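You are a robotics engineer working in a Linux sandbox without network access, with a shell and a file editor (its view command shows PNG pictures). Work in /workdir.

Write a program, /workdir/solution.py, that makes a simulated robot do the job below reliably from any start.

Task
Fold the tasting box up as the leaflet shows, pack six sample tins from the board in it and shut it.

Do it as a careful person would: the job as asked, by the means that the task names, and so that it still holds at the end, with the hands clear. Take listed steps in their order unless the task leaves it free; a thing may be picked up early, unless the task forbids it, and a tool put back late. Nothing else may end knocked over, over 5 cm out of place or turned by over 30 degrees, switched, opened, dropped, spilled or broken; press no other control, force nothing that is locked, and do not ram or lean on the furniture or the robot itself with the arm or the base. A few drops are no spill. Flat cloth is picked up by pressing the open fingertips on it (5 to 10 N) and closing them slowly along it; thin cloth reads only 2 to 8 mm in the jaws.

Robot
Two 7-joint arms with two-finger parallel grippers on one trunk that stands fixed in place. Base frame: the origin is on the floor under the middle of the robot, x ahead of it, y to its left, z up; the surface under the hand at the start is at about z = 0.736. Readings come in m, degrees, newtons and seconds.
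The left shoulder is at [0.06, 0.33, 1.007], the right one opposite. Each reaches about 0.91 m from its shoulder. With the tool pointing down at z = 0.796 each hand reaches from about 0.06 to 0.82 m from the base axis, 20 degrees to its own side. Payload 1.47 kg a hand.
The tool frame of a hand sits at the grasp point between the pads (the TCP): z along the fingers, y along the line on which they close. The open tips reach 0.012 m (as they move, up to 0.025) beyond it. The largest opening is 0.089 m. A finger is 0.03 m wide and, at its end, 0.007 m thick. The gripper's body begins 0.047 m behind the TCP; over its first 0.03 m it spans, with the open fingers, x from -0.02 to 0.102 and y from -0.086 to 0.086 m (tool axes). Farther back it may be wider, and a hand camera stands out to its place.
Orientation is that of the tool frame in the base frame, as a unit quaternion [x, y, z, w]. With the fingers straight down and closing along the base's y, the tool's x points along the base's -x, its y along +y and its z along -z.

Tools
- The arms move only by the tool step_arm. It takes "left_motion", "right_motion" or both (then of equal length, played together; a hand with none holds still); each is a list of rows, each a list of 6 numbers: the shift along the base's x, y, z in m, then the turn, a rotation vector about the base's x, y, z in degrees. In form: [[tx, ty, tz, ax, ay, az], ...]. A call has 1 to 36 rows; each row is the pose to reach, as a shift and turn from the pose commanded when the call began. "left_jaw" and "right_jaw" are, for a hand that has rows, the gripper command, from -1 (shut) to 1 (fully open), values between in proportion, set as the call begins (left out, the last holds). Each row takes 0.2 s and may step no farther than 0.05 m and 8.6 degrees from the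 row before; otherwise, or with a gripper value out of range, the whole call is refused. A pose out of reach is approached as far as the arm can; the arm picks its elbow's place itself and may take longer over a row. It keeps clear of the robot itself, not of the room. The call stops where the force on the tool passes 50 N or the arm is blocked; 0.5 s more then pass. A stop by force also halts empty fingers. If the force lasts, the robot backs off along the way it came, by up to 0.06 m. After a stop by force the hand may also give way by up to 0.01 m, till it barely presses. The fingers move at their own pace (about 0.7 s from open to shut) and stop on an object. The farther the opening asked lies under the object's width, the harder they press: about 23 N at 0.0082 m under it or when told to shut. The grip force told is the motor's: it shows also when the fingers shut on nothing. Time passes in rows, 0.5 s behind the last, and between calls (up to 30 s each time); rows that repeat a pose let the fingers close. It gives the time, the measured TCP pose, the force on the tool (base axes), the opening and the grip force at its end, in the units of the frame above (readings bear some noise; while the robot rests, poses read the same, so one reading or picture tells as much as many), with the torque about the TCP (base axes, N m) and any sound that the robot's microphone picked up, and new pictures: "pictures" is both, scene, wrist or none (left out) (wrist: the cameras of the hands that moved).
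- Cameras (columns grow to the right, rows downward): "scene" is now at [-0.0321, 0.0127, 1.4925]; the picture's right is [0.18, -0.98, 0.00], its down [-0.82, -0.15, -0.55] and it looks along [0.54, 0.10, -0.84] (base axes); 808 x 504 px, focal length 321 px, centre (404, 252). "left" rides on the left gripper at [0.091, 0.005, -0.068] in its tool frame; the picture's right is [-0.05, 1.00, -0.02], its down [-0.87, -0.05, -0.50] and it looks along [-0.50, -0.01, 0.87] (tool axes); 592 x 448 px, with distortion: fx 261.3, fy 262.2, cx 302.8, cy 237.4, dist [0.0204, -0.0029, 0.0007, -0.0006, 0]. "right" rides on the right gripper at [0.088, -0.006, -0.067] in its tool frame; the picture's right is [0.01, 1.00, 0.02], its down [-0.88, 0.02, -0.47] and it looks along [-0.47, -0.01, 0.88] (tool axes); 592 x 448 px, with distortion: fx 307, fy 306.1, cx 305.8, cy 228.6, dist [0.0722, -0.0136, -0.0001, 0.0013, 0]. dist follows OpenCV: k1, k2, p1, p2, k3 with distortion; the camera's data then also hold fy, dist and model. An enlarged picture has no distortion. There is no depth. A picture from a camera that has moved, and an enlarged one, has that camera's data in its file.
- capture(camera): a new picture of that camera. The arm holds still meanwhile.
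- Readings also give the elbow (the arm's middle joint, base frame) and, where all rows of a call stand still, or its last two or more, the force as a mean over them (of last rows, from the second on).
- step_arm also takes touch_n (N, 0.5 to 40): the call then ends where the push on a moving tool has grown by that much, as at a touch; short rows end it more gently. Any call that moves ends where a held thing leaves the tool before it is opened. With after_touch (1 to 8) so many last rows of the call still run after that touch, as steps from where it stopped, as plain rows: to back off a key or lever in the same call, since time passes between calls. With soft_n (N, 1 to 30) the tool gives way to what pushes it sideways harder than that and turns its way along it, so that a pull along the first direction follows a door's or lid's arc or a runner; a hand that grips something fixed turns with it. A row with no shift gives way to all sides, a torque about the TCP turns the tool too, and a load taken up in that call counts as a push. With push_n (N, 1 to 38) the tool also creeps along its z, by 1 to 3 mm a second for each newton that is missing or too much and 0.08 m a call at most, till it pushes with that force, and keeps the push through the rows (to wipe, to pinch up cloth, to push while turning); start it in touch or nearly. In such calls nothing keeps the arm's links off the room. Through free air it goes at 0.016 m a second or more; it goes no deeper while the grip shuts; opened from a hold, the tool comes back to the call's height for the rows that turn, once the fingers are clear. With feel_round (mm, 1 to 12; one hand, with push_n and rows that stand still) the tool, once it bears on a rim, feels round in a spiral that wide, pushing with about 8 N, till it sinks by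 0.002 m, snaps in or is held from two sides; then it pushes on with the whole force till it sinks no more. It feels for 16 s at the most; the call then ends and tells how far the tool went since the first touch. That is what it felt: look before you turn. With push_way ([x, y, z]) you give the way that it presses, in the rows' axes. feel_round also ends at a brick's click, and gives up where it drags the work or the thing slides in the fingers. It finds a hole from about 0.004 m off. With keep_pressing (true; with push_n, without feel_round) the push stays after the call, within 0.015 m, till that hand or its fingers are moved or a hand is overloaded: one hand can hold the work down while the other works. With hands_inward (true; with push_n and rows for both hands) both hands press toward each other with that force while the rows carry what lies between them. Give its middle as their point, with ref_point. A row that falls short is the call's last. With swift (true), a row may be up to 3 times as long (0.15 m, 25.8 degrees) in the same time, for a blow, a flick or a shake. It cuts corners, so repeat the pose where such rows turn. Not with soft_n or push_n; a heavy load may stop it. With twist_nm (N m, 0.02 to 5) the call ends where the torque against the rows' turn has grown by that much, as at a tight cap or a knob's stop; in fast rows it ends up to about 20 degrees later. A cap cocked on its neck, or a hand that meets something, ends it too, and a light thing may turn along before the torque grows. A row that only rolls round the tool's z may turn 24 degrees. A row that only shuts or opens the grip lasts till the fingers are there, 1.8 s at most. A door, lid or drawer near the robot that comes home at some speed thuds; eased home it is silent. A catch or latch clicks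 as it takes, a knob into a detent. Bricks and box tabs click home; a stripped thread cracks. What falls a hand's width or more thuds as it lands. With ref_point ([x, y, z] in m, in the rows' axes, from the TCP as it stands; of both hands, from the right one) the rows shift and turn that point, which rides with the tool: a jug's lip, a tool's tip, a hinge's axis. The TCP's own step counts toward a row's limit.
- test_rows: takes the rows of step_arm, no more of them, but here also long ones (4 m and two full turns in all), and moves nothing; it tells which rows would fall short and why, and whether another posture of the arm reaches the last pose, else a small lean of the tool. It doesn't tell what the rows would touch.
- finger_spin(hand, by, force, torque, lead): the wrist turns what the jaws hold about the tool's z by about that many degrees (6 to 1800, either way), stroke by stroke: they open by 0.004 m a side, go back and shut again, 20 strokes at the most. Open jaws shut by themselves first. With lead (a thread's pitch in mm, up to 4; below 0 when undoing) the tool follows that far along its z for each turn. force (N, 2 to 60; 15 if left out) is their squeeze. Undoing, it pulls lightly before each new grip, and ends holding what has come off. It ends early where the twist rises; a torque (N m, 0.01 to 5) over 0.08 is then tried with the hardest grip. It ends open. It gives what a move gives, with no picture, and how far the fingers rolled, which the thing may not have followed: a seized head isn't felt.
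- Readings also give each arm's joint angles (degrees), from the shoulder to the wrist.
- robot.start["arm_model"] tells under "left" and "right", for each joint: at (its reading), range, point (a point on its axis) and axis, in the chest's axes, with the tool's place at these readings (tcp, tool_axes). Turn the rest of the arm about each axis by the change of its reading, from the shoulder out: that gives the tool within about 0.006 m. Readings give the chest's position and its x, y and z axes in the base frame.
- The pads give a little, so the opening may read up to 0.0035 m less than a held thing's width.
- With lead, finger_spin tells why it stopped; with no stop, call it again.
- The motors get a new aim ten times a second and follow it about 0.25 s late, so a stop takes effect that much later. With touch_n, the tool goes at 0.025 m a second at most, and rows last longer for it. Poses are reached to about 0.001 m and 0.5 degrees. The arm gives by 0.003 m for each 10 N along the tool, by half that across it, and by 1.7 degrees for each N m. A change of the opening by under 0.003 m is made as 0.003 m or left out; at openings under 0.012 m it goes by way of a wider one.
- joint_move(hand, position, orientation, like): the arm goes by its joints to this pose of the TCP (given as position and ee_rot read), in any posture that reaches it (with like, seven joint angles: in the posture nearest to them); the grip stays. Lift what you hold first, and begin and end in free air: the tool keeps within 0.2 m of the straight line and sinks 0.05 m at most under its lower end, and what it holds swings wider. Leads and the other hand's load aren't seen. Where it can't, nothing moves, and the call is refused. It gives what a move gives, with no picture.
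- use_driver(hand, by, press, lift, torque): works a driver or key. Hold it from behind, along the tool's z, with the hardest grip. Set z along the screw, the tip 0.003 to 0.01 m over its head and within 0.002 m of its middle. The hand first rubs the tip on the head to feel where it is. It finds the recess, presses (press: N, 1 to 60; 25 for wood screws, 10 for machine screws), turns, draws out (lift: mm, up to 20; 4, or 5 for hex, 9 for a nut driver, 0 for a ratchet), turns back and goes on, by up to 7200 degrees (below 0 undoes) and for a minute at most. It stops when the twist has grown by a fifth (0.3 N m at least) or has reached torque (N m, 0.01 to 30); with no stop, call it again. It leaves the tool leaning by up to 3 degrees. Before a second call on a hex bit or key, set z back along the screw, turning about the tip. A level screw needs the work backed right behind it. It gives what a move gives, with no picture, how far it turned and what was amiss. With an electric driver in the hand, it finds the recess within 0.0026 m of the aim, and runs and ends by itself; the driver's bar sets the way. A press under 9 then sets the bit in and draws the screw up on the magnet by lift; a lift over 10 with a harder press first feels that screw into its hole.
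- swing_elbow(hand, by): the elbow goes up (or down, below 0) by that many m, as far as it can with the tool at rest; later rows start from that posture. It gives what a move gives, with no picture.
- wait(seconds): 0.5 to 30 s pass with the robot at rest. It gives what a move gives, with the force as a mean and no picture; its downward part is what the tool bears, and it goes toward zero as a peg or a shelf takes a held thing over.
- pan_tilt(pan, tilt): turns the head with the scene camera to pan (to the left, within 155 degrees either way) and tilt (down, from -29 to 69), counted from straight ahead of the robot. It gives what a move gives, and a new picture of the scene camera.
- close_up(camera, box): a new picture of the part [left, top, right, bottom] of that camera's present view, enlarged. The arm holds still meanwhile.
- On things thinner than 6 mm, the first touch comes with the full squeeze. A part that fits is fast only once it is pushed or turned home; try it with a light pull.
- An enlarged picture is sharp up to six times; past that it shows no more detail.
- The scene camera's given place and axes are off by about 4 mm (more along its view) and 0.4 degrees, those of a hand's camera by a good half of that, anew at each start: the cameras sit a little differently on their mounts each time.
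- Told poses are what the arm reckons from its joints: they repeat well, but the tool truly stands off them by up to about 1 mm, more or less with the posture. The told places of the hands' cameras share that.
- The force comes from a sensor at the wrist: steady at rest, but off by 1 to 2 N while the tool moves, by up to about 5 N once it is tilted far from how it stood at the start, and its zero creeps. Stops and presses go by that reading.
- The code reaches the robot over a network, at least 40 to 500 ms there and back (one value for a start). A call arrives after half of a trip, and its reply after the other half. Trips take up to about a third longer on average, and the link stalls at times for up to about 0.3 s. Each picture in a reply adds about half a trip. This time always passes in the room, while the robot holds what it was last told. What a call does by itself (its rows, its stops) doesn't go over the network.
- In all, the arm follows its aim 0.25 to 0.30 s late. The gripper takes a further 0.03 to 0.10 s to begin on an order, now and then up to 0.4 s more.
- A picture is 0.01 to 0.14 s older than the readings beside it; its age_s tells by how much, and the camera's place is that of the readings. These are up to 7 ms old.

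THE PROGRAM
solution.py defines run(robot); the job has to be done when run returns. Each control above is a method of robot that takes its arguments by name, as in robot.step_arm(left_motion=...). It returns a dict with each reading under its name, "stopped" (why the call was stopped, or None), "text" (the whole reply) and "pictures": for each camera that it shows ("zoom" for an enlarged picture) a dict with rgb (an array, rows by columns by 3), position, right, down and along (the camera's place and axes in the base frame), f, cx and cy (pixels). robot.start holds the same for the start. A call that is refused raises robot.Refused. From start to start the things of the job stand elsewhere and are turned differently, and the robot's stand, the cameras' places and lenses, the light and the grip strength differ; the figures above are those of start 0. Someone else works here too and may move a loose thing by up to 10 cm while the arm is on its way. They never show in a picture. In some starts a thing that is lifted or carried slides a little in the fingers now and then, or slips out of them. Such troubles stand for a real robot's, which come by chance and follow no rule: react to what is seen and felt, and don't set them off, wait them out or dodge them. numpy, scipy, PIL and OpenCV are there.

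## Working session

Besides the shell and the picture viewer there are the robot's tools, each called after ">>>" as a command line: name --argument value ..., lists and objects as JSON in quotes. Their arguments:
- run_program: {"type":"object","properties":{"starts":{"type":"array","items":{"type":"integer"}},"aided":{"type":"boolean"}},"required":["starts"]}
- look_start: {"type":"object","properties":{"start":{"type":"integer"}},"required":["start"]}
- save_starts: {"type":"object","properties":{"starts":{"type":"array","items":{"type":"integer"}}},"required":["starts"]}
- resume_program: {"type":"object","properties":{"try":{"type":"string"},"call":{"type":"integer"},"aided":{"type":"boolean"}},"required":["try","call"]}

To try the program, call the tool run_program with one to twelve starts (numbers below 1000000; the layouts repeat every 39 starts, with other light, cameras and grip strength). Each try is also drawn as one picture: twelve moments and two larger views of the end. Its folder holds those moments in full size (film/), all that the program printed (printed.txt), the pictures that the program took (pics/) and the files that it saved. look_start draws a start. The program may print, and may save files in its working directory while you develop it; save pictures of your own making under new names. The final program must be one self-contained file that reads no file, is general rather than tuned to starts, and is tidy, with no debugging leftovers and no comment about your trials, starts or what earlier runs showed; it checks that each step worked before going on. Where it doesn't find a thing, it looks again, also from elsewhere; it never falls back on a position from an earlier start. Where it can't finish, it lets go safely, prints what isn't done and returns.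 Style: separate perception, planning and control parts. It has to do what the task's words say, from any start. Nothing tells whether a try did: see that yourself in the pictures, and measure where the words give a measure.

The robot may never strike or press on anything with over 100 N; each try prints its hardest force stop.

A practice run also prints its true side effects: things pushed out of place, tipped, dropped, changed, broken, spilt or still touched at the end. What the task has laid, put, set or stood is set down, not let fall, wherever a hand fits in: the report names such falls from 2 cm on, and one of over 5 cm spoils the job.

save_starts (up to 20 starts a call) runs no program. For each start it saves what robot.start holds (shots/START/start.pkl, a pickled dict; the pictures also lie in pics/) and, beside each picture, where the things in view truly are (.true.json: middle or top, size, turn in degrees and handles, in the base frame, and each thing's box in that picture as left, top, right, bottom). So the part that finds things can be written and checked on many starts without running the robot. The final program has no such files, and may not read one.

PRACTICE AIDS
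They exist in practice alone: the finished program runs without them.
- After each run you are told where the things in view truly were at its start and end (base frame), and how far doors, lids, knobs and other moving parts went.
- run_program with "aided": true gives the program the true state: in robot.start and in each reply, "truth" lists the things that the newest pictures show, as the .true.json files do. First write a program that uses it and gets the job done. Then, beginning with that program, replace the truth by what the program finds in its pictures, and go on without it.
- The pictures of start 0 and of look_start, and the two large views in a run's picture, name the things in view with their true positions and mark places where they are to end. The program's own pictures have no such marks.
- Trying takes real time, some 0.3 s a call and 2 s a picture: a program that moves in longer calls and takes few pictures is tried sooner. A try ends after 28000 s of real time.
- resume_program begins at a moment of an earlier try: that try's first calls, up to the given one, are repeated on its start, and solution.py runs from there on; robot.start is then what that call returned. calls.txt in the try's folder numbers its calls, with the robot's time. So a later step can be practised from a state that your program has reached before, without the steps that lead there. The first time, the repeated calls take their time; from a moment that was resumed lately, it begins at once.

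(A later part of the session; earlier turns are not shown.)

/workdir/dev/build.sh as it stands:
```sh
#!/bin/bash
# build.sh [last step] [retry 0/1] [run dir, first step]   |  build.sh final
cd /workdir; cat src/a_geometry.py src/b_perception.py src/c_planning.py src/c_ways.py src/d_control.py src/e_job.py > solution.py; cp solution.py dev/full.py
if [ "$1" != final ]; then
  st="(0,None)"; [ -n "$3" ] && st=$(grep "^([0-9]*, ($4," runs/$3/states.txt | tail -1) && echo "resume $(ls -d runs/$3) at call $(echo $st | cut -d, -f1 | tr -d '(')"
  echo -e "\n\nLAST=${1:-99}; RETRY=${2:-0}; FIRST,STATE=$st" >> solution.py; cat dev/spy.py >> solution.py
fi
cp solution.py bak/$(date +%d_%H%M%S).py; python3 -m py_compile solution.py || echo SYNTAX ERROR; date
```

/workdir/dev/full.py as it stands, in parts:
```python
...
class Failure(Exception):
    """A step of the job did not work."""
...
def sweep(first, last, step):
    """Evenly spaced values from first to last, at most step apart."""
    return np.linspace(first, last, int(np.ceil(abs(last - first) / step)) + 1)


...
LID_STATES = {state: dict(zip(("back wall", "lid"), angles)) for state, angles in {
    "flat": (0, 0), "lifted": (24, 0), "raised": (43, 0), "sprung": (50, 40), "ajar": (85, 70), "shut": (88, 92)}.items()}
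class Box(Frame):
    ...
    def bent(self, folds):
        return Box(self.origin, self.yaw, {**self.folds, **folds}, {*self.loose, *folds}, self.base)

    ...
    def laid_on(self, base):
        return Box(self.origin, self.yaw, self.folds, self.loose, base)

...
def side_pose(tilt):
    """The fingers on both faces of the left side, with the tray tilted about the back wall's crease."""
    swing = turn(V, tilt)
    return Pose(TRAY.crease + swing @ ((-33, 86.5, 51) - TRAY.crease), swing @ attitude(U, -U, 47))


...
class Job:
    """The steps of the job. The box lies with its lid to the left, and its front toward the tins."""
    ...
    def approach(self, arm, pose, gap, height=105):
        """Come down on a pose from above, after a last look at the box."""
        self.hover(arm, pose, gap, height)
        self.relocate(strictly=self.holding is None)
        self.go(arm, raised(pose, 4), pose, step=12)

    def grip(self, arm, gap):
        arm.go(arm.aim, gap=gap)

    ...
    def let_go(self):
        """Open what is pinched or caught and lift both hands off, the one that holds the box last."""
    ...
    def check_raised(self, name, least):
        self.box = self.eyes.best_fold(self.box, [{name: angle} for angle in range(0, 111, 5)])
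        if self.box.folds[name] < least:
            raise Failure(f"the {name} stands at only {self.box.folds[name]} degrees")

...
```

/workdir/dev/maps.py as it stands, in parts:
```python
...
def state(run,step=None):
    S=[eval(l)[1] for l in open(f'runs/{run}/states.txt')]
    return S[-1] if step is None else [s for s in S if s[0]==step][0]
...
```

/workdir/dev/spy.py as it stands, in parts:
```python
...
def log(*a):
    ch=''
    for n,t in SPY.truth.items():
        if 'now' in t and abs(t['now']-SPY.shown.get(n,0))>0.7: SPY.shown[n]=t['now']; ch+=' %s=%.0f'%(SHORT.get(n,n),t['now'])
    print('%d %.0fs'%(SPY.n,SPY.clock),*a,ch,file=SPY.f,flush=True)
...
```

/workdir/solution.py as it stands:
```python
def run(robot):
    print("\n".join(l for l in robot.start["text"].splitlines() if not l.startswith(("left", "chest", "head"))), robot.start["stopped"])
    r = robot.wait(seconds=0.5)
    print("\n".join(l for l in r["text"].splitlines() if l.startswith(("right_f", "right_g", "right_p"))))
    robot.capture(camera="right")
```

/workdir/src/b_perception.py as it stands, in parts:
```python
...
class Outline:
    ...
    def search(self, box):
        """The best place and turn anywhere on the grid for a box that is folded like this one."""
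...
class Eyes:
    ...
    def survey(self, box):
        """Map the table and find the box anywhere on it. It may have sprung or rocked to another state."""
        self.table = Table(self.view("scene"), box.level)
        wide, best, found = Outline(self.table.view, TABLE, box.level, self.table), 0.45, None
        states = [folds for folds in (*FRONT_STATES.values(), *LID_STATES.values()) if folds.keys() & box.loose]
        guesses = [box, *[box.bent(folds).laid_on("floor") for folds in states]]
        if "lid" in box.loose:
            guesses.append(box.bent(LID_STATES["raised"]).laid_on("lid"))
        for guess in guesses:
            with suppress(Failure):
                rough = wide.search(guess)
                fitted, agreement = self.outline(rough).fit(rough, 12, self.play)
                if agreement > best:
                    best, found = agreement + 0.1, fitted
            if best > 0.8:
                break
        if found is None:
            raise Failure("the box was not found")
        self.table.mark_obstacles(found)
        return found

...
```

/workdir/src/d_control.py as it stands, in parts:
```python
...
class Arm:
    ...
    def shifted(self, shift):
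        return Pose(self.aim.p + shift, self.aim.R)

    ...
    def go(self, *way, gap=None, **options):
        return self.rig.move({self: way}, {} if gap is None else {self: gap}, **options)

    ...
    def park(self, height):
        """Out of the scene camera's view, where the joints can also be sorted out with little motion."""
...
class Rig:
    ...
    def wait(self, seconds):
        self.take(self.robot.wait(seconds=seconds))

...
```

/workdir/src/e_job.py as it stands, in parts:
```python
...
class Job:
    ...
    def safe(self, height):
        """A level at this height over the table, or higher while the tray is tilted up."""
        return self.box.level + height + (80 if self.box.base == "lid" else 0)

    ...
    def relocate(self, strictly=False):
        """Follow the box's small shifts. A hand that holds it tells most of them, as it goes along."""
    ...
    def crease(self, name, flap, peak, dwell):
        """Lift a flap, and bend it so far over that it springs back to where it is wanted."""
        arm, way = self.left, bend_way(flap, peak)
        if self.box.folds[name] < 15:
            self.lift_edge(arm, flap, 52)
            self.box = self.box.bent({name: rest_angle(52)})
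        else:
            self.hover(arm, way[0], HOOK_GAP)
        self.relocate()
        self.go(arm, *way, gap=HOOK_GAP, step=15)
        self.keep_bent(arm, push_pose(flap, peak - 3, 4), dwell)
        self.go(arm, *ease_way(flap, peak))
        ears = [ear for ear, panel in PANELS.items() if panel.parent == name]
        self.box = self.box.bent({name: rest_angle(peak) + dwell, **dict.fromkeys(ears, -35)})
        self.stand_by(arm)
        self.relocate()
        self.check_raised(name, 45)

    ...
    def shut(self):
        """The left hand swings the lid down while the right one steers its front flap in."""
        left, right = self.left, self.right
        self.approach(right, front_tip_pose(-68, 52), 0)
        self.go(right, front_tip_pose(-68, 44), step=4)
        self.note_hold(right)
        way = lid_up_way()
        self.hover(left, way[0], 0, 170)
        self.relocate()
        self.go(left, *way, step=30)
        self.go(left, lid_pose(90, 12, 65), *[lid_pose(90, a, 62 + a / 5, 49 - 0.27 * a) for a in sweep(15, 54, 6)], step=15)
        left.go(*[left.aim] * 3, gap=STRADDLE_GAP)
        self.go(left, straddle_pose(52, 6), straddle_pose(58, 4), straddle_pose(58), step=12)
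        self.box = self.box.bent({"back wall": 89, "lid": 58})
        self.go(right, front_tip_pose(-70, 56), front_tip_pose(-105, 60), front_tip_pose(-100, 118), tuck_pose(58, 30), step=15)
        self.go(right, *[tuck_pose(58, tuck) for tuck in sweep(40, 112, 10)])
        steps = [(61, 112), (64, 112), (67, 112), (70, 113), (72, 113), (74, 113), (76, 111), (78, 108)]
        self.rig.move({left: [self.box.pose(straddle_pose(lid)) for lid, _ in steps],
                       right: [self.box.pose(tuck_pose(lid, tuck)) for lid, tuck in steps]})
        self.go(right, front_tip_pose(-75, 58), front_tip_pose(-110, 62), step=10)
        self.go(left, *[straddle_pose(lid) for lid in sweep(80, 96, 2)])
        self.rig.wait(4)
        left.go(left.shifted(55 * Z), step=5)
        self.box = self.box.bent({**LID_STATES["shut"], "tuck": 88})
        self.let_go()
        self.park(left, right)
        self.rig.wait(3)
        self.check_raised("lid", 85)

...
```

>>> resume_program --try "097_start199" --call 363

```text
start 199: the program ran to its end; ended at 636 s after 2 calls; force stops 0; side effects: none; picture: runs/098_start199/film.png
truly, at the start (base frame, m): tasting box middle [0.473, 0.15, 0.75], turned 50.0 degrees; sample tin middle [0.518, -0.18, 0.768], turned 18.0 degrees; tasting box inside top [0.471, 0.151, 0.752], turned 50.0 degrees; sample tin middle [0.43, -0.165, 0.768], turned -145.0 degrees; sample tin middle [0.504, -0.074, 0.768], turned -15.0 degrees; sample tin middle [0.409, -0.105, 0.768], turned -137.0 degrees; sample tin middle [0.356, -0.183, 0.768], turned 79.0 degrees; sample tin middle [0.345, -0.097, 0.768], turned -23.0 degrees; tasting box back wall middle [0.401, 0.209, 0.75], turned to -0.0 degrees (shut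 90.0, open 0.0); tasting box left side middle [0.402, 0.065, 0.75], turned to 0.0 degrees (shut 90.0, open 0.0); tasting box left back ear middle [0.331, 0.124, 0.75], turned to 0.0 degrees (shut 90.0, open 0.0); tasting box front wall middle [0.544, 0.09, 0.75], turned to -0.0 degrees (shut 90.0, open 0.0); tasting box right side middle [0.543, 0.235, 0.75], turned to 0.0 degrees (shut 90.0, open 0.0); tasting box left front ear middle [0.475, 0.004, 0.75], turned to -0.0 degrees (shut 90.0, open 0.0); tasting box wall top middle [0.565, 0.072, 0.75], turned to -0.0 degrees (shut 90.0, open 0.0); tasting box right back ear middle [0.472, 0.294, 0.75], turned to 0.0 degrees (shut 90.0, open 0.0)
truly, at the end (base frame, m): tasting box middle [0.472, 0.128, 0.75], turned -4.0 degrees; sample tin middle [0.524, 0.154, 0.761], turned -14.0 degrees; tasting box inside top [0.472, 0.129, 0.752], turned -4.0 degrees; sample tin middle [0.423, 0.161, 0.761], turned -32.0 degrees; sample tin middle [0.473, 0.158, 0.761], turned -136.0 degrees; sample tin middle [0.519, 0.101, 0.761], turned -144.0 degrees; sample tin middle [0.356, -0.183, 0.768], turned 79.0 degrees; sample tin middle [0.454, -0.162, 0.768], turned 13.0 degrees; board middle [0.432, -0.145, 0.753], turned -81.0 degrees; tasting box right front ear middle [0.524, 0.058, 0.775], turned to 89.6 degrees (shut 90.0, open 0.0); tasting box front wall middle [0.467, 0.058, 0.774], turned to 89.4 degrees (shut 90.0, open 0.0); burr spring middle [0.505, -0.426, 0.755], turned -33.0 degrees; tasting box wall top middle [0.467, 0.062, 0.798], turned to 91.1 degrees (shut 90.0, open 0.0); tasting box inner wall middle [0.467, 0.066, 0.774], turned to 88.0 degrees (shut 90.0, open 0.0); tasting box lid flap middle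 [0.487, 0.327, 0.879], turned to 70.1 degrees (shut 90.0, open 0.0); tasting box left front ear middle [0.41, 0.066, 0.774], turned to 89.6 degrees (shut 90.0, open 0.0)
truly, parts that move: tasting box back wall turns from 90 (shut) to 0 (open) degrees: -0 at the start, -0.1 to 89.1 on the way, 38.9 at the end; tasting box left side turns from 90 (shut) to 0 (open) degrees: 0 at the start, 0 to 159.3 on the way, 89.9 at the end; tasting box left back ear turns from 90 (shut) to 0 (open) degrees: 0 at the start, -73.2 to 89.5 on the way, 85.8 at the end; tasting box front wall turns from 90 (shut) to 0 (open) degrees: -0 at the start, -0 to 90.6 on the way, 89.4 at the end; tasting box right side turns from 90 (shut) to 0 (open) degrees: 0 at the start, 0 to 160 on the way, 89.3 at the end; tasting box left front ear turns from 90 (shut) to 0 (open) degrees: -0 at the start, -73.3 to 93.6 on the way, 89.6 at the end; tasting box wall top turns from 90 (shut) to 0 (open) degrees: -0 at the start, -0.1 to 98.3 on the way, 91.1 at the end; tasting box right back ear turns from 90 (shut) to 0 (open) degrees: 0 at the start, -75.5 to 89.5 on the way, 85.1 at the end
clock: 634.3
right_position: [0.5196, -0.1814, 0.7882]
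right_ee_rot: [0.906, -0.424, -0.001, 0.002]
right_ft_force: [0.2, 0.6, 0.2]
right_mean force: [0.16, 0.6, 0.02]
right_wrist_torque: [-0.09, 0.04, 0.0]
right_finger_gap: 0.0
right_gripper_force: 17.0
right_joint angles: [-11.3, 21.7, 29.5, 124.7, -17.6, 37.7, 80.8]
right_elbow: [0.213, -0.3342, 1.2622]
right joints allow a turn about the tool's z of: [110.0, -280.0] None
right_position: [0.5197, -0.1814, 0.7882]
right_ft_force: [0.2, 0.4, -0.1]
right_finger_gap: 0.0
right_gripper_force: 18.1
```

>>> resume_program --try "097_start197" --call 344

```text
start 197: the program ran to its end; ended at 696 s after 2 calls; force stops 0; side effects: taster tin3 is still touched; picture: runs/099_start197/film.png
truly, at the start (base frame, m): tasting box middle [0.552, 0.159, 0.744], turned -97.0 degrees; sample tin middle [0.529, -0.057, 0.764], turned -16.0 degrees; tasting box inside top [0.553, 0.159, 0.745], turned -97.0 degrees; sample tin middle [0.676, -0.095, 0.764], turned 92.0 degrees; sample tin middle [0.515, -0.132, 0.764], turned 132.0 degrees; sample tin middle [0.585, -0.087, 0.764], turned -33.0 degrees; sample tin middle [0.674, -0.169, 0.764], turned -41.0 degrees; sample tin middle [0.607, -0.154, 0.764], turned -102.0 degrees; board middle [0.599, -0.129, 0.747], turned -102.0 degrees; tasting box front wall middle [0.459, 0.17, 0.744], turned to -0.0 degrees (shut 90.0, open 0.0); tasting box wall top middle [0.432, 0.174, 0.744], turned to -0.0 degrees (shut 90.0, open 0.0); tasting box inner wall middle [0.405, 0.177, 0.744], turned to 0.0 degrees (shut 90.0, open 0.0); burr spring middle [0.599, -0.421, 0.748], turned -118.0 degrees; tasting box right front ear middle [0.444, 0.061, 0.744], turned to -0.0 degrees (shut 90.0, open 0.0);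 tasting box right side middle [0.538, 0.049, 0.744], turned to 0.0 degrees (shut 90.0, open 0.0); tasting box left front ear middle [0.471, 0.28, 0.744], turned to -0.0 degrees (shut 90.0, open 0.0)
truly, at the end (base frame, m): tasting box middle [0.507, 0.118, 0.744], turned -5.0 degrees; sample tin middle [0.562, 0.141, 0.756], turned -16.0 degrees; tasting box inside top [0.507, 0.119, 0.745], turned -5.0 degrees; sample tin middle [0.566, -0.131, 0.764], turned -34.0 degrees; sample tin middle [0.515, -0.132, 0.764], turned 132.0 degrees; sample tin middle [0.674, -0.169, 0.764], turned -41.0 degrees; sample tin middle [0.607, -0.154, 0.764], turned -102.0 degrees; sample tin middle [0.676, -0.095, 0.764], turned 92.0 degrees; board middle [0.599, -0.129, 0.747], turned -102.0 degrees; tasting box right front ear middle [0.559, 0.047, 0.768], turned to 89.6 degrees (shut 90.0, open 0.0); tasting box front wall middle [0.501, 0.048, 0.768], turned to 89.4 degrees (shut 90.0, open 0.0); tasting box wall top middle [0.502, 0.052, 0.791], turned to 92.6 degrees (shut 90.0, open 0.0); tasting box inner wall middle [0.502, 0.056, 0.768], turned to 86.6 degrees (shut 90.0, open 0.0); tasting box right side middle [0.593, 0.111, 0.768], turned to 89.5 degrees (shut 90.0, open 0.0); tasting box left front ear middle [0.445, 0.056, 0.768], turned to 89.6 degrees (shut 90.0, open 0.0); tasting box lid flap middle [0.523, 0.319, 0.87], turned to 71.6 degrees (shut 90.0, open 0.0)
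truly, parts that move: tasting box front wall turns from 90 (shut) to 0 (open) degrees: -0 at the start, -0 to 90.6 on the way, 89.4 at the end; tasting box wall top turns from 90 (shut) to 0 (open) degrees: -0 at the start, -0.1 to 98 on the way, 92.6 at the end; tasting box inner wall turns from 90 (shut) to 0 (open) degrees: 0 at the start, 0 to 109.4 on the way, 86.6 at the end; tasting box right front ear turns from 90 (shut) to 0 (open) degrees: -0 at the start, -75.7 to 91.7 on the way, 89.6 at the end; tasting box right side turns from 90 (shut) to 0 (open) degrees: 0 at the start, 0 to 160 on the way, 89.5 at the end; tasting box left front ear turns from 90 (shut) to 0 (open) degrees: -0 at the start, -74.6 to 90.9 on the way, 89.6 at the end; tasting box right back ear turns from 90 (shut) to 0 (open) degrees: 0 at the start, -75.7 to 89.5 on the way, 85.2 at the end; tasting box left side turns from 90 (shut) to 0 (open) degrees: 0 at the start, 0 to 159.7 on the way, 89.9 at the end
clock: 693.5
right_position: [0.5869, -0.0866, 0.7971]
right_ee_rot: [0.907, -0.422, -0.001, 0.001]
right_ft_force: [-0.1, 0.0, 1.2]
right_wrist_torque: [0.02, 0.07, 0.0]
right_finger_gap: 0.0564
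right_gripper_force: 0.1
right_joint angles: [10.8, 34.2, 16.1, 100.3, -12.3, 47.4, 82.7]
right_elbow: [0.2601, -0.2771, 1.221]
right joints allow a turn about the tool's z of: [130.0, -280.0]
stopped in row 1 (right hand): the force on the tool changed by as much as was asked; the commanded pose now lies on the row's line, as far along as the tool got stopped in row 1 (right hand): the force on the tool changed by as much as was asked; the commanded pose now lies on the row's line, as far along as the tool got
right_position: [0.5865, -0.0874, 0.7971]
right_ft_force: [0.3, -0.3, 0.4]
right_finger_gap: 0.0564
right_gripper_force: 0.0
```

```bash
cd /workdir && sed -n '70,$p' dev/spy.py; cut -c1-40 runs/096_start178/states.txt | tail -9; dev/build.sh 13 1 096_start178 13; cat > dev/slip_rock.py <<'E'

def tweak(job):
    f=Job.tilt_tray; n=[0]
    def g(s,tilts):
        n[0]+=1
        if n[0]>1: return f(s,tilts)
        arm=s.right; k=SLIP_AT
        s.approach(arm, side_pose(tilts[0]), 26); s.grip(arm,0)
        s.go(arm,*[side_pose(t) for t in tilts[:k]])
        s.grip(arm,14); log('SLIPPED'); s.go(arm,side_pose(tilts[k]),side_pose(tilts[k+1])); s.grip(arm,0)
        s.go(arm,*[side_pose(t) for t in tilts[k+1:]]); s.grip(arm,26)
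    Job.tilt_tray=g
E
(echo "SLIP_AT=3"; cat dev/slip_rock.py) >> solution.py
```

```text
    try:
        for i,step in list(enumerate(steps))[first:LAST]:
            b=job.box; h=job.holding
            print(repr((SPY.n,(i,b.origin.round(2).tolist(),round(float(b.yaw),2),{k:round(float(v),1) for k,v in b.folds.items() if v},b.loose,[m.round(3).tolist() for m in job.eyes.mounts.values()],h and (h[0].name,*h[1:]),job.left.error.round(2).tolist(),b.base))),file=open('states.txt','a'),flush=True)
            log('STEP',i,step[1].__name__,*[a for a in step[2:] if isinstance(a,int)])
            if RETRY or i<2: job.attempt(*step)
            else: step[1](*step[2:])
        print('done')
    except Exception as e:
        log('FAIL',traceback.format_exc()); print('FAIL',i,repr(e))
    log('END'); print(' '.join('%s=%.0f'%(SHORT.get(n,n),t['now']) for n,t in spy.truth.items() if 'now' in t))
    job.eyes.outline(job.box)
DATA=[]
def note_move(s,r,ways,*a):
    for arm in ways:
        if not r: DATA.append(dict(n=SPY.n,side=arm.side,aim=tuple(arm.aim),pose=tuple(arm.pose),F=arm.force,T=arm._read('wrist_torque'),q=arm._read('joint angles'),elbow=arm._read('elbow'),gap=arm.gap))
    pickle.dump(DATA,open('moves.pkl','wb'))
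spy_on(Rig,'move',note_move)

def note_tin(kind):
    def f(s,r,*a):
        b=SPY.job.box
        pickle.dump(dict(kind=kind,views=[(v.picture,v.mount,v.hiders) for v in s.views],known=s.known,args=a[:2],truth=SPY.tins,inside=SPY.job.eyes.table.inside,box=(b.origin,b.yaw)),open('tin_%03d_%s%d.pkl'%(SPY.n,kind,s.views[0].warmth.shape[0]),'wb'))
        if kind=='spot': log('  spot %.2f'%r[0],fmt(b.local(r[1])))
        else:
            t=min(SPY.tins,key=lambda t:apart(np.array(t['centre'])*1000,a[0]),default=None)
            log('  pose',r and fmt(b.local(r[0]))+fmt(r[1]@b.R),'truth',t and fmt(b.local(np.array(t['centre'])*1000))+str(t['tilt']))
    return f
spy_on(Eyes,'glints',lambda s,r,*a:log('  glints',*['%.2f'%k+fmt(a[-1].local(t)[:2]) for k,t in r])); spy_on(TinFit,'pose',note_tin('pose'))
(183, (10, [448.04, 296.34, 742.06], 69.
(206, (11, [447.59, 295.38, 742.06], 69.
(226, (12, [409.01, 197.16, 742.06], 80.
(248, (13, [409.47, 197.48, 742.06], 80.
(272, (14, [413.07, 199.83, 742.06], 80.
(296, (15, [414.67, 201.25, 742.06], 80.
(310, (16, [415.29, 201.99, 742.06], 80.
(320, (17, [415.68, 200.34, 742.06], 80.
(405, (18, [413.98, 199.4, 742.06], 80.9
resume runs/096_start178 at call 248
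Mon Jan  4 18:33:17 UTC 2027
```

```bash
cd /workdir && dev/build.sh 17 1 096_start178 16; (echo "SLIP_AT=1"; cat dev/slip_rock.py | sed 's/s.grip(arm,14); log(.SLIPPED.); s.go(arm,side_pose(tilts\[k\]),side_pose(tilts\[k+1\])); s.grip(arm,0)/s.grip(arm,26); log("SLIPPED"); return/') >> solution.py; tail -14 solution.py
```

```text
resume runs/096_start178 at call 310
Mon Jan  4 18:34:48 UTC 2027
spy_on(Eyes,'glints',lambda s,r,*a:log('  glints',*['%.2f'%k+fmt(a[-1].local(t)[:2]) for k,t in r])); spy_on(TinFit,'pose',note_tin('pose'))
SLIP_AT=1

def tweak(job):
    f=Job.tilt_tray; n=[0]
    def g(s,tilts):
        n[0]+=1
        if n[0]>1: return f(s,tilts)
        arm=s.right; k=SLIP_AT
        s.approach(arm, side_pose(tilts[0]), 26); s.grip(arm,0)
        s.go(arm,*[side_pose(t) for t in tilts[:k]])
        s.grip(arm,26); log("SLIPPED"); return
        s.go(arm,*[side_pose(t) for t in tilts[k+1:]]); s.grip(arm,26)
    Job.tilt_tray=g
```

>>> resume_program --try "096_start178" --call 310 --aided true

```text
start 178: the program ran to its end; ended at 664 s after 28 calls; force stops 0; side effects: none; picture: runs/100_start178/film.png
truly, at the start (base frame, m): tasting box middle [0.419, 0.236, 0.745], turned -94.0 degrees; sample tin middle [0.389, 0.051, 0.764], turned -117.0 degrees; tasting box inside top [0.421, 0.236, 0.746], turned -94.0 degrees; sample tin middle [0.537, 0.011, 0.764], turned 153.0 degrees; sample tin middle [0.355, -0.047, 0.764], turned -120.0 degrees; sample tin middle [0.505, -0.092, 0.764], turned -77.0 degrees; sample tin middle [0.406, -0.047, 0.764], turned 88.0 degrees; sample tin middle [0.429, 0.012, 0.764], turned -89.0 degrees; board middle [0.441, -0.017, 0.749], turned -106.0 degrees; tasting box front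 wall middle [0.326, 0.243, 0.745], turned to -0.0 degrees (shut 90.0, open 0.0); tasting box right back ear middle [0.504, 0.119, 0.745], turned to 0.0 degrees (shut 90.0, open 0.0); tasting box wall top middle [0.299, 0.244, 0.745], turned to -0.0 degrees (shut 90.0, open 0.0); tasting box right side middle [0.412, 0.126, 0.745], turned to 0.0 degrees (shut 90.0, open 0.0); tasting box left side middle [0.427, 0.346, 0.745], turned to 0.0 degrees (shut 90.0, open 0.0); tasting box left front ear middle [0.332, 0.353, 0.745], turned to -0.0 degrees (shut 90.0, open 0.0); tasting box inner wall middle [0.272, 0.246, 0.745], turned to 0.0 degrees (shut 90.0, open 0.0)
truly, at the end (base frame, m): tasting box middle [0.41, 0.205, 0.745], turned -10.0 degrees; sample tin middle [0.389, 0.051, 0.764], turned -117.0 degrees; tasting box inside top [0.411, 0.207, 0.746], turned -10.0 degrees; sample tin middle [0.537, 0.011, 0.764], turned 153.0 degrees; sample tin middle [0.355, -0.047, 0.764], turned -120.0 degrees; sample tin middle [0.505, -0.092, 0.764], turned -77.0 degrees; sample tin middle [0.406, -0.047, 0.764], turned 88.0 degrees; sample tin middle [0.429, 0.012, 0.764], turned -89.0 degrees; tasting box lid flap middle [0.443, 0.398, 0.878], turned to 70.3 degrees (shut 90.0, open 0.0); tasting box right lid wing middle [0.515, 0.334, 0.834], turned to 91.9 degrees (shut 90.0, open 0.0); tasting box lid middle [0.436, 0.357, 0.818], turned to 0.0 degrees (shut 90.0, open 0.0); burr spring middle [0.549, -0.326, 0.749], turned -26.0 degrees; cone burr middle [0.639, -0.422, 0.757], turned -117.0 degrees; ring burr middle [0.504, -0.428, 0.752], turned -102.0 degrees; copper hopper middle [0.704, -0.374, 0.762], turned -69.0 degrees; tasting box left lid wing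 middle [0.354, 0.361, 0.834], turned to 91.5 degrees (shut 90.0, open 0.0)
truly, parts that move: tasting box front wall turns from 90 (shut) to 0 (open) degrees: -0 at the start, -0 to 90.7 on the way, 89.4 at the end; tasting box right back ear turns from 90 (shut) to 0 (open) degrees: 0 at the start, -76.1 to 89.5 on the way, 85.7 at the end; tasting box wall top turns from 90 (shut) to 0 (open) degrees: -0 at the start, -0.1 to 97 on the way, 91.2 at the end; tasting box right side turns from 90 (shut) to 0 (open) degrees: 0 at the start, 0 to 160.2 on the way, 89.5 at the end; tasting box left side turns from 90 (shut) to 0 (open) degrees: 0 at the start, 0 to 160 on the way, 89.5 at the end; tasting box left front ear turns from 90 (shut) to 0 (open) degrees: -0 at the start, -75.1 to 91 on the way, 89.6 at the end; tasting box inner wall turns from 90 (shut) to 0 (open) degrees: 0 at the start, 0 to 109.1 on the way, 88 at the end; tasting box left back ear turns from 90 (shut) to 0 (open) degrees: 0 at the start, -75 to 89.5 on the way, 85.6 at the end
the box is not where it was; trying again
done
Lw=92 lid=0 Lbe=86 bw=41 tuck=70 Rbe=86 Rw=92 Ls=90 top=91 Lfe=90 in=88 fw=89 Rfe=90 Rs=90
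```

```bash
cd /workdir && dev/build.sh 99 1 096_start178 18; cat > dev/abort_shut.py <<'E'

def tweak(job):
    f=Job.go; seen=[]
    def g(s,arm,*way,**k):
        tag='press' if arm is s.left and len(way)==len(sweep(80,96,2)) and not k else 'steer' if arm is s.right and len(way)==4 and k.get('step')==15 else None
        if tag and tag not in seen:
            seen.append(tag); log('ABORT',tag)
            if tag=='press':
                s.left.go(s.left.shifted(55*Z),step=5); s.box=s.box.bent({**LID_STATES["shut"],"tuck":88}); s.let_go(); s.park(s.left,s.right); s.rig.wait(3); s.check_raised('lid',85)
            raise Failure('aborted at '+tag)
        return f(s,arm,*way,**k)
    Job.go=g
E
cat dev/abort_shut.py >> solution.py
```

```text
resume runs/096_start178 at call 405
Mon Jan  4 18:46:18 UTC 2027
```

>>> resume_program --try "096_start178" --call 405 --aided true

```text
start 178: the program ran to its end; ended at 912 s after 73 calls; force stops 1, the hardest at 57 N; side effects: none; picture: runs/101_start178/film.png
truly, at the start (base frame, m): tasting box middle [0.419, 0.236, 0.745], turned -94.0 degrees; sample tin middle [0.389, 0.051, 0.764], turned -117.0 degrees; tasting box inside top [0.421, 0.236, 0.746], turned -94.0 degrees; sample tin middle [0.537, 0.011, 0.764], turned 153.0 degrees; sample tin middle [0.355, -0.047, 0.764], turned -120.0 degrees; sample tin middle [0.505, -0.092, 0.764], turned -77.0 degrees; sample tin middle [0.406, -0.047, 0.764], turned 88.0 degrees; sample tin middle [0.429, 0.012, 0.764], turned -89.0 degrees; board middle [0.441, -0.017, 0.749], turned -106.0 degrees; tasting box front wall middle [0.326, 0.243, 0.745], turned to -0.0 degrees (shut 90.0, open 0.0); tasting box right back ear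 middle [0.504, 0.119, 0.745], turned to 0.0 degrees (shut 90.0, open 0.0); tasting box wall top middle [0.299, 0.244, 0.745], turned to -0.0 degrees (shut 90.0, open 0.0); tasting box right side middle [0.412, 0.126, 0.745], turned to 0.0 degrees (shut 90.0, open 0.0); tasting box left side middle [0.427, 0.346, 0.745], turned to 0.0 degrees (shut 90.0, open 0.0); tasting box left front ear middle [0.332, 0.353, 0.745], turned to -0.0 degrees (shut 90.0, open 0.0); tasting box inner wall middle [0.272, 0.246, 0.745], turned to 0.0 degrees (shut 90.0, open 0.0)
truly, at the end (base frame, m): tasting box middle [0.576, 0.554, 0.792], turned -9.0 degrees; sample tin middle [0.517, 0.159, 0.753], turned 121.0 degrees; tasting box inside top [0.576, 0.553, 0.791], turned -9.0 degrees; sample tin middle [0.435, 0.276, 0.753], turned -99.0 degrees; sample tin middle [0.507, 0.286, 0.753], turned 95.0 degrees; sample tin middle [0.56, 0.307, 0.753], turned -84.0 degrees; sample tin middle [0.432, 0.312, 0.753], turned 102.0 degrees; sample tin middle [0.5, 0.327, 0.753], turned 46.0 degrees; tasting box lid middle [0.552, 0.398, 0.833], turned to -58.0 degrees (shut 90.0, open 0.0); tasting box lid flap middle [0.544, 0.346, 0.866], turned to 103.9 degrees (shut 90.0, open 0.0); tasting box left lid wing middle [0.468, 0.395, 0.823], turned to 89.0 degrees (shut 90.0, open 0.0); tasting box back wall middle [0.562, 0.462, 0.788], turned to 7.8 degrees (shut 90.0, open 0.0); tasting box left back ear middle [0.507, 0.496, 0.767], turned to 83.7 degrees (shut 90.0, open 0.0); tasting box right lid wing middle [0.63, 0.37, 0.823], turned to 91.9 degrees (shut 90.0, open 0.0); tasting box left side middle [0.491, 0.568, 0.768], turned to 89.8 degrees (shut 90.0, open 0.0); burr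 spring middle [0.549, -0.326, 0.749], turned -26.0 degrees
truly, parts that move: tasting box front wall turns from 90 (shut) to 0 (open) degrees: -0 at the start, -0 to 90.5 on the way, 89.4 at the end; tasting box right back ear turns from 90 (shut) to 0 (open) degrees: 0 at the start, 0 to 90 on the way, 85.1 at the end; tasting box wall top turns from 90 (shut) to 0 (open) degrees: -0 at the start, -0 to 92.5 on the way, 91.9 at the end; tasting box right side turns from 90 (shut) to 0 (open) degrees: 0 at the start, 0 to 90.7 on the way, 90.7 at the end; tasting box left side turns from 90 (shut) to 0 (open) degrees: 0 at the start, 0 to 89.8 on the way, 89.8 at the end; tasting box left front ear turns from 90 (shut) to 0 (open) degrees: -0 at the start, -0 to -0 on the way, -0 at the end; tasting box inner wall turns from 90 (shut) to 0 (open) degrees: 0 at the start, 0 to 87.2 on the way, 87.2 at the end; tasting box left lid wing turns from 90 (shut) to 0 (open) degrees: 91.6 at the start, 89 to 91.6 on the way, 89 at the end
aborted at steer; trying again
the left hand was stopped: stopped in row 4 (left hand): the force on the tool passed its limit at 57 N (the readings are from after the stop); the commanded pose is now the measured one; trying again
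the front wall is not between the fingers; trying again
FAIL 18 Failure('the lid stands at only 70 degrees')
tuck=104 Rw=92 lid=-58 Lw=89 top=92 fw=89 Ls=90 Rs=91 Lbe=84 Rbe=85 bw=8 in=87
```

```bash
cd /workdir; cut -c1-210 runs/101_start178/log.txt
```

```text
406 773s STEP 18 shut  tuck=70 Rw=92 Lw=92
407 777s   R[-64.3 0.7 87.9] F[-1.0 -0.5 -0.4] g0   top=92 fw=89 Ls=90 Rs=90 Lbe=86 Rbe=85 bw=38
408 778s   R[-64.3 -0.3 148.6] F[-1.1 -0.5 -0.6] g0  
409 782s   R[-546.7 -244.3 278.5] F[-0.4 -0.4 0.2] g0  
410 785s   R[-64.3 -1.6 89.6] F[-1.0 -0.2 -0.5] g0  
411 785s   fit [413.9 199.3 81.0] q1.00 err[-1.1 -0.7 -1.4 0.0] floor 38/0  in=87
412 788s   R[-64.4 1.1 56.1] F[-1.0 -0.5 -0.3] g0  
413 790s   R[-63.0 1.2 53.7] F[-3.0 0.8 9.1] g0   fw=90
414 792s   L[261.5 0.7 153.2] F[-0.3 0.6 0.3] g0  
415 792s   fit [414.0 199.4 81.0] q1.00 err[-1.0 -0.6 -1.4 -0.0] floor 37/0 
416 797s   L[57.6 0.3 154.0] F[0.6 0.5 0.1] g0   lid=8
417 800s   L[10.9 -0.3 93.7] F[1.5 0.5 1.0] g0   lid=53 bw=90
418 802s   L[14.1 0.2 98.6] F[0.3 -0.1 1.0] g70   lid=51
419 804s   L[44.0 -0.1 61.3] F[1.6 1.2 1.0] g70   lid=57 Lbe=90 Rbe=90
419 804s ABORT steer 
419 804s SAY aborted at steer; trying again 
420 805s   L[43.8 0.3 70.3] F[0.5 0.5 1.0] g70   lid=51
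421 806s   L[43.6 0.5 111.3] F[0.1 0.7 0.3] g70   lid=41 bw=85
422 808s   R[-64.6 2.1 107.5] F[-1.2 -0.4 -0.3] g0   fw=89
423 809s   L[43.8 0.5 155.3] F[0.1 0.4 -0.2] g70   lid=35 bw=67
424 812s   L[335.9 -73.7 278.4] F[-0.4 0.3 -0.9] g7   tuck=172 lid=4 Lbe=85 Rbe=85 bw=23
425 813s   R[-65.5 1.6 152.9] F[-1.0 -0.5 -0.7] g0  
426 817s   R[-545.7 -244.4 280.0] F[-0.5 -0.2 0.1] g0  
428 817s   fit [412.4 -17.1 73.4] q0.79 err[-125.6 -530.1 -67.4 -16.6] floor 84/68 
429 821s   R[-64.1 -0.7 88.5] F[-1.1 -0.6 -0.3] g0  
430 821s   fit [412.4 -16.9 73.4] q0.76 err[-126.6 -529.9 -67.4 -16.6] floor 84/69 
431 824s   R[-64.4 0.2 55.2] F[-0.9 -0.6 -0.3] g0  
432 826s   R[-64.1 -0.3 48.0] F[-1.3 -0.7 -0.1] g0  
433 828s   L[259.9 -0.1 153.7] F[-0.1 0.7 0.4] g6   lid=-120 Lbe=84 Rbe=84 bw=-2
434 828s   fit [412.2 -16.9 73.4] q0.75 err[-88.8 -301.9 -57.4 -0.6] floor 84/70 
435 830s   L[260.9 -1.0 105.5] F[0.4 1.3 2.6] g7 > stopped in row 4 (left hand): the force on the tool passed its limit at 57 N (the readings are from after the stop); the commanded pose is now the measured one
435 830s SAY the left hand was stopped: stopped in row 4 (left hand): the force on the tool passed its limit at 57 N (the readings are from after the stop); the commanded pose is now the measured one; trying ag
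436 831s   L[260.1 -1.2 105.4] F[-0.5 0.8 2.7] g27   tuck=161 bw=-20
437 832s   L[260.3 -1.2 107.7] F[-0.6 0.6 2.1] g27   tuck=158 bw=-18
438 834s   R[-64.3 0.5 108.0] F[-1.0 -0.5 -0.5] g0   Rs=91 bw=-17
439 836s   L[260.6 -1.4 152.6] F[-0.3 0.1 1.5] g27   tuck=121 lid=-115 bw=-4
440 838s   L[550.3 31.2 277.9] F[-0.5 0.5 0.0] g5   tuck=172 lid=-53 bw=4
441 840s   R[-64.7 0.6 153.2] F[-1.0 -0.5 -0.4] g0  
442 842s   R[-303.8 -254.9 278.8] F[-0.4 -0.0 0.0] g0  
444 842s   fit [412.4 -17.1 73.4] q0.81 err[-127.6 -643.1 -101.4 -16.6] floor 84/70 
445 846s   R[-64.9 -1.2 80.8] F[-0.7 -0.2 -0.1] g30  
446 846s   fit [412.4 -16.8 73.4] q0.90 err[-127.6 -641.8 -100.4 -16.6] floor 84/70 
447 850s   R[-65.5 0.8 15.4] F[-0.5 -0.2 0.3] g30  
448 851s   R[-65.5 0.8 15.8] F[-0.5 -0.3 0.1] g0  
448 851s SAY the front wall is not between the fingers; trying again 
449 853s   L[551.0 32.2 278.5] F[-0.5 0.3 0.3] g25   lid=-66 Rbe=85 bw=5
450 855s   R[-66.1 1.2 101.3] F[-0.6 -0.2 0.1] g0  
451 856s   R[-66.2 1.3 145.8] F[-0.6 -0.4 0.2] g0   tuck=104
452 859s   R[-302.1 -254.4 278.3] F[-0.6 -0.3 0.1] g0  
454 859s   fit [412.4 -17.0 73.3] q0.81 err[-136.6 -551.0 -75.4 -13.7] floor 84/72 
455 863s   R[-64.2 0.0 88.4] F[-1.1 -0.8 -0.2] g0  
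456 863s   fit [412.3 -16.9 73.4] q0.77 err[-136.7 -550.9 -75.4 -13.6] floor 84/73 
457 866s   R[-64.2 -1.2 56.3] F[-1.1 -0.5 -0.3] g0  
458 867s   R[-64.3 -0.9 48.4] F[-0.9 -0.8 -0.3] g0  
459 870s   L[263.7 1.0 154.2] F[-0.2 0.3 0.1] g0  
460 870s   fit [412.4 -16.8 73.4] q0.75 err[-136.6 -550.8 -75.4 -13.6] floor 84/75 
461 876s   L[57.3 0.8 154.0] F[-0.4 0.3 0.3] g0   lid=-58 Lw=89
462 879s   L[9.4 0.5 93.7] F[-0.3 -0.1 0.5] g0  
463 881s   L[13.0 0.4 98.5] F[-0.2 0.0 0.5] g70  
464 883s   L[42.9 0.8 60.8] F[0.2 0.2 0.2] g70  
465 886s   R[-65.3 -0.5 123.8] F[-1.1 -0.4 -0.3] g0  
466 889s   R[-50.8 -0.3 84.1] F[-1.2 -0.5 -0.3] g0  
467 891s   L[38.8 0.5 45.7] F[-0.5 0.3 0.6] g70 R[-59.9 -0.6 49.3] F[-1.0 -0.5 -0.2] g0  
468 893s   R[-106.6 -0.9 66.4] F[-1.1 -0.4 -0.3] g0  
468 893s ABORT press 
469 896s   L[40.0 0.5 100.6] F[-0.1 -0.0 0.3] g70  
470 897s   L[39.9 0.7 108.3] F[-0.2 0.2 0.2] g70  
471 899s   R[-106.7 -0.4 108.2] F[-0.8 -0.8 -0.4] g0  
472 900s   L[39.4 1.2 154.2] F[-0.2 -0.1 0.2] g70  
473 903s   L[549.4 30.5 278.6] F[-0.1 0.1 0.2] g0   bw=8
474 905s   R[-107.4 -0.5 154.3] F[-1.2 -0.5 -0.3] g0  
475 907s   R[-302.8 -254.8 278.1] F[-0.1 -0.3 0.4] g0  
476 911s    
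477 911s   angle {'lid': 70} 
477 911s FAIL Traceback (most recent call last):
  File "solution.py", line 1940, in run
    if RETRY or i<2: job.attempt(*step)
                     ~~~~~~~~~~~^^^^^^^
  File "solution.py", line 1831, in attempt
    return step(*args)
  File "solution.py", line 1814, in shut
    self.go(left, *[straddle_pose(lid) for lid in sweep(80, 96, 2)])
    ~~~~~~~^^^^^^^^^^^^^^^^^^^^^^^^^^^^^^^^^^^^^^^^^^^^^^^^^^^^^^^^^
  File "solution.py", line 1972, in g
    s.left.go(s.left.shifted(55*Z),step=5); s.box=s.box.bent({**LID_STATES["shut"],"tuck":88}); s.let_go(); s.park(s.left,s.right); s.rig.wait(3); s.check_raised('lid',85)
                                                                                                                                                   ~~~~~~~~~~~~~~^^^^^^^^^^
  File "solution.py", line 1389, in check_raised
    raise Failure(f"the {name} stands at only {self.box.folds[name]} degrees")
<run_path>.Failure: the lid stands at only 70 degrees
 
477 911s SAY FAIL 18 Failure('the lid stands at only 70 degrees') 
477 911s END 
477 911s SAY tuck=104 Rw=92 lid=-58 Lw=89 top=92 fw=89 Ls=90 Rs=91 Lbe=84 Rbe=85 bw=8 in=87 
```

View /workdir/runs/101_start178/film.png

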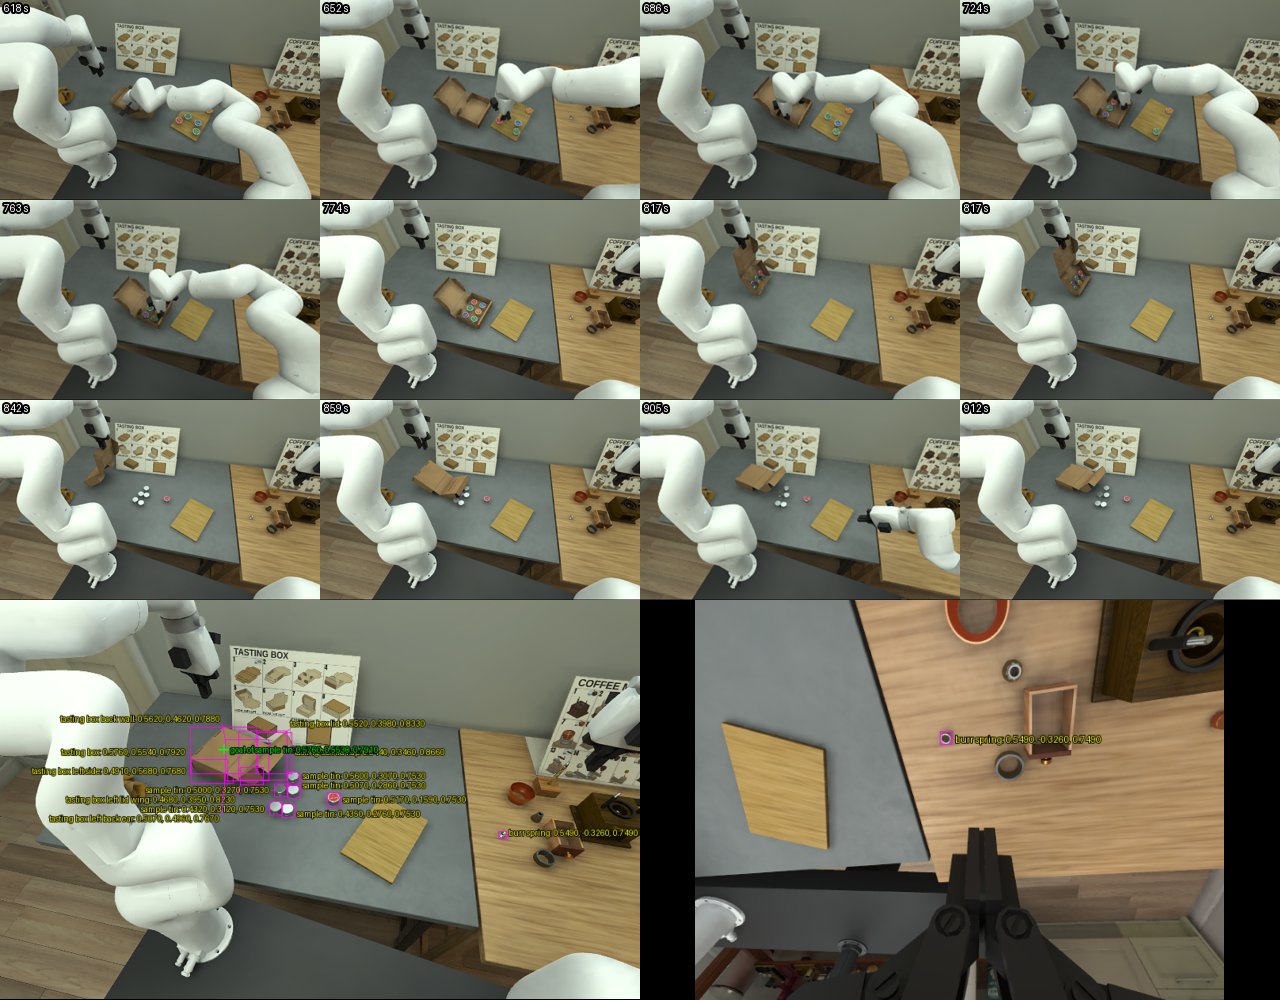

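```bash
cd /workdir && sed -n '/    def search/,/^    def [a-r]/p' src/b_perception.py | head -40; grep -n "search(" src/*.py; grep -n "def apart" -A3 src/*.py
```

```text
    def search(self, box):
        """The best place and turn anywhere on the grid for a box that is folded like this one."""
        half, best = 320, (-np.inf, box)
        patch = Grid(box.origin[:2] - half, box.origin[:2] + half + 1, self.grid.cell)
        card = np.pad(self.card, half // self.grid.cell)
        for yaw in range(-120, 240, 4):
            shape = self.view.cover(patch, box.at(box.origin, yaw).slabs(), self.level)
            fringe = cv2.dilate(shape, np.ones((11, 11))) - shape
            pattern = (shape / shape.sum() - 0.7 * fringe / fringe.sum()).astype(np.float32)
            _, score, _, (column, row) = cv2.minMaxLoc(cv2.matchTemplate(card, pattern, cv2.TM_CCORR))
            if score > best[0]:
                best = score, box.at([*self.grid.points[row, column], self.level], yaw)
        return best[1]

    def edges(self, box, reach):
src/b_perception.py:129:    def search(self, box):
src/b_perception.py:377:                rough = wide.search(guess)
src/d_control.py:173:        stop, short = self.state["stopped"], re.search(r"out of reach.*?row (\d+)", self.state["text"])
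src/d_control.py:177:        freed = stop and not laden and re.search(r"row (\d+).*held thing left", stop)
src/a_geometry.py:48:def apart(a, b):
src/a_geometry.py-49-    """The distance between two points, seen from above."""
src/a_geometry.py-50-    return np.linalg.norm(np.subtract(a[:2], b[:2]))
src/a_geometry.py-51-
```

```bash
cd /workdir && python3 - <<'E'
def sub(p,old,new):
    s=open(p).read(); assert s.count(old)==1,(p,old); open(p,'w').write(s.replace(old,new))
p='src/b_perception.py'
sub(p,'''    def search(self, box):
        """The best place and turn anywhere on the grid for a box that is folded like this one."""
        half, best = 320, (-np.inf, box)
''','''    def search(self, box, within):
        """The best place within a distance of this box, and the best turn, for one that is folded like it."""
        half, best = 320, (-np.inf, box)
        near = np.uint8(np.linalg.norm(self.grid.points - box.origin[:2], axis=-1) < within)
''')
sub(p,"cv2.minMaxLoc(cv2.matchTemplate(card, pattern, cv2.TM_CCORR))","cv2.minMaxLoc(cv2.matchTemplate(card, pattern, cv2.TM_CCORR), near)")
sub(p,'''        """Map the table and find the box anywhere on it. It may have sprung or rocked to another state."""''',
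'''        """Map the table and find the box on it. It may have sprung or rocked to another state."""''')
sub(p,'''        if "lid" in box.loose:
            guesses.append(box.bent(LID_STATES["raised"]).laid_on("lid"))
''','''        within = np.inf
        if "lid" in box.loose:
            guesses.append(box.bent(LID_STATES["raised"]).laid_on("lid"))
            within = 130  # Farther off lies the emptied board, which looks much like the shut box.
''')
sub(p,"wide.search(guess)","wide.search(guess, within)")
p='src/e_job.py'
sub(p,'''        """A level at this height over the table, or higher while the tray is tilted up."""
        return self.box.level + height + (80 if self.box.base == "lid" else 0)''','''        """A level at this height over the table, or higher while the tray is tilted up or the lid may stand up."""
        return self.box.level + height + (80 if self.box.base == "lid" or self.box.folds["lid"] > 15 else 0)''')
sub(p,'''        self.relocate()
        self.go(left, *way, step=30)
''','''        self.relocate()
        self.box = self.box.bent(LID_STATES["sprung"])
        self.go(left, *way, step=30)
''')
sub(p,'''        self.box = self.box.bent({"back wall": 89, "lid": 58})
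''','')
E
dev/build.sh 99 1 096_start178 18; cat dev/abort_shut.py >> solution.py
```

```text
resume runs/096_start178 at call 405
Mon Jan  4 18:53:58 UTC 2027
```

>>> resume_program --try "096_start178" --call 405 --aided true

```text
start 178: the program ran to its end; ended at 993 s after 104 calls; force stops 0; side effects: none; picture: runs/102_start178/film.png
truly, at the start (base frame, m): tasting box middle [0.419, 0.236, 0.745], turned -94.0 degrees; sample tin middle [0.389, 0.051, 0.764], turned -117.0 degrees; tasting box inside top [0.421, 0.236, 0.746], turned -94.0 degrees; sample tin middle [0.537, 0.011, 0.764], turned 153.0 degrees; sample tin middle [0.355, -0.047, 0.764], turned -120.0 degrees; sample tin middle [0.505, -0.092, 0.764], turned -77.0 degrees; sample tin middle [0.406, -0.047, 0.764], turned 88.0 degrees; sample tin middle [0.429, 0.012, 0.764], turned -89.0 degrees; board middle [0.441, -0.017, 0.749], turned -106.0 degrees; tasting box front wall middle [0.326, 0.243, 0.745], turned to -0.0 degrees (shut 90.0, open 0.0); tasting box right back ear middle [0.504, 0.119, 0.745], turned to 0.0 degrees (shut 90.0, open 0.0); tasting box wall top middle [0.299, 0.244, 0.745], turned to -0.0 degrees (shut 90.0, open 0.0); tasting box right side middle [0.412, 0.126, 0.745], turned to 0.0 degrees (shut 90.0, open 0.0); tasting box left side middle [0.427, 0.346, 0.745], turned to 0.0 degrees (shut 90.0, open 0.0); tasting box left front ear middle [0.332, 0.353, 0.745], turned to -0.0 degrees (shut 90.0, open 0.0); tasting box inner wall middle [0.272, 0.246, 0.745], turned to 0.0 degrees (shut 90.0, open 0.0)
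truly, at the end (base frame, m): tasting box middle [0.41, 0.209, 0.745], turned -10.0 degrees; sample tin middle [0.464, 0.232, 0.756], turned -122.0 degrees; tasting box inside top [0.41, 0.21, 0.746], turned -10.0 degrees; sample tin middle [0.365, 0.247, 0.756], turned 148.0 degrees; sample tin middle [0.416, 0.24, 0.756], turned -75.0 degrees; sample tin middle [0.457, 0.176, 0.756], turned 55.0 degrees; sample tin middle [0.356, 0.194, 0.756], turned -124.0 degrees; sample tin middle [0.407, 0.185, 0.756], turned -81.0 degrees; burr spring middle [0.549, -0.326, 0.749], turned -26.0 degrees; cone burr middle [0.639, -0.422, 0.757], turned -117.0 degrees; ring burr middle [0.504, -0.428, 0.752], turned -102.0 degrees; copper hopper middle [0.704, -0.374, 0.762], turned -69.0 degrees; box leaflet middle [0.799, 0.391, 0.876], turned -81.0 degrees; tasting box right back ear middle [0.48, 0.264, 0.769], turned to 89.4 degrees (shut 90.0, open 0.0); tasting box back wall middle [0.422, 0.278, 0.769], turned to 87.3 degrees (shut 90.0, open 0.0); tasting box left back ear middle [0.362, 0.284, 0.769], turned to 89.4 degrees (shut 90.0, open 0.0)
truly, parts that move: tasting box front wall turns from 90 (shut) to 0 (open) degrees: -0 at the start, -0 to 90.5 on the way, 89.4 at the end; tasting box right back ear turns from 90 (shut) to 0 (open) degrees: 0 at the start, 0 to 90.1 on the way, 89.4 at the end; tasting box wall top turns from 90 (shut) to 0 (open) degrees: -0 at the start, -0 to 92.8 on the way, 90.7 at the end; tasting box right side turns from 90 (shut) to 0 (open) degrees: 0 at the start, 0 to 89.6 on the way, 89.6 at the end; tasting box left side turns from 90 (shut) to 0 (open) degrees: 0 at the start, 0 to 89.7 on the way, 89.7 at the end; tasting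 box left front ear turns from 90 (shut) to 0 (open) degrees: -0 at the start, -0 to 90 on the way, 90 at the end; tasting box inner wall turns from 90 (shut) to 0 (open) degrees: 0 at the start, 0 to 88.9 on the way, 88.5 at the end; tasting box lid flap turns from 90 (shut) to 0 (open) degrees: 70.3 at the start, 70.2 to 111.3 on the way, 87.2 at the end
aborted at steer; trying again
the lid stands at only 0 degrees; trying again
done
tuck=87 Rw=91 lid=92 Lw=91 top=91 fw=89 in=88 Rs=90 Ls=90 Rbe=89 Lbe=89 bw=87 Lfe=90
```

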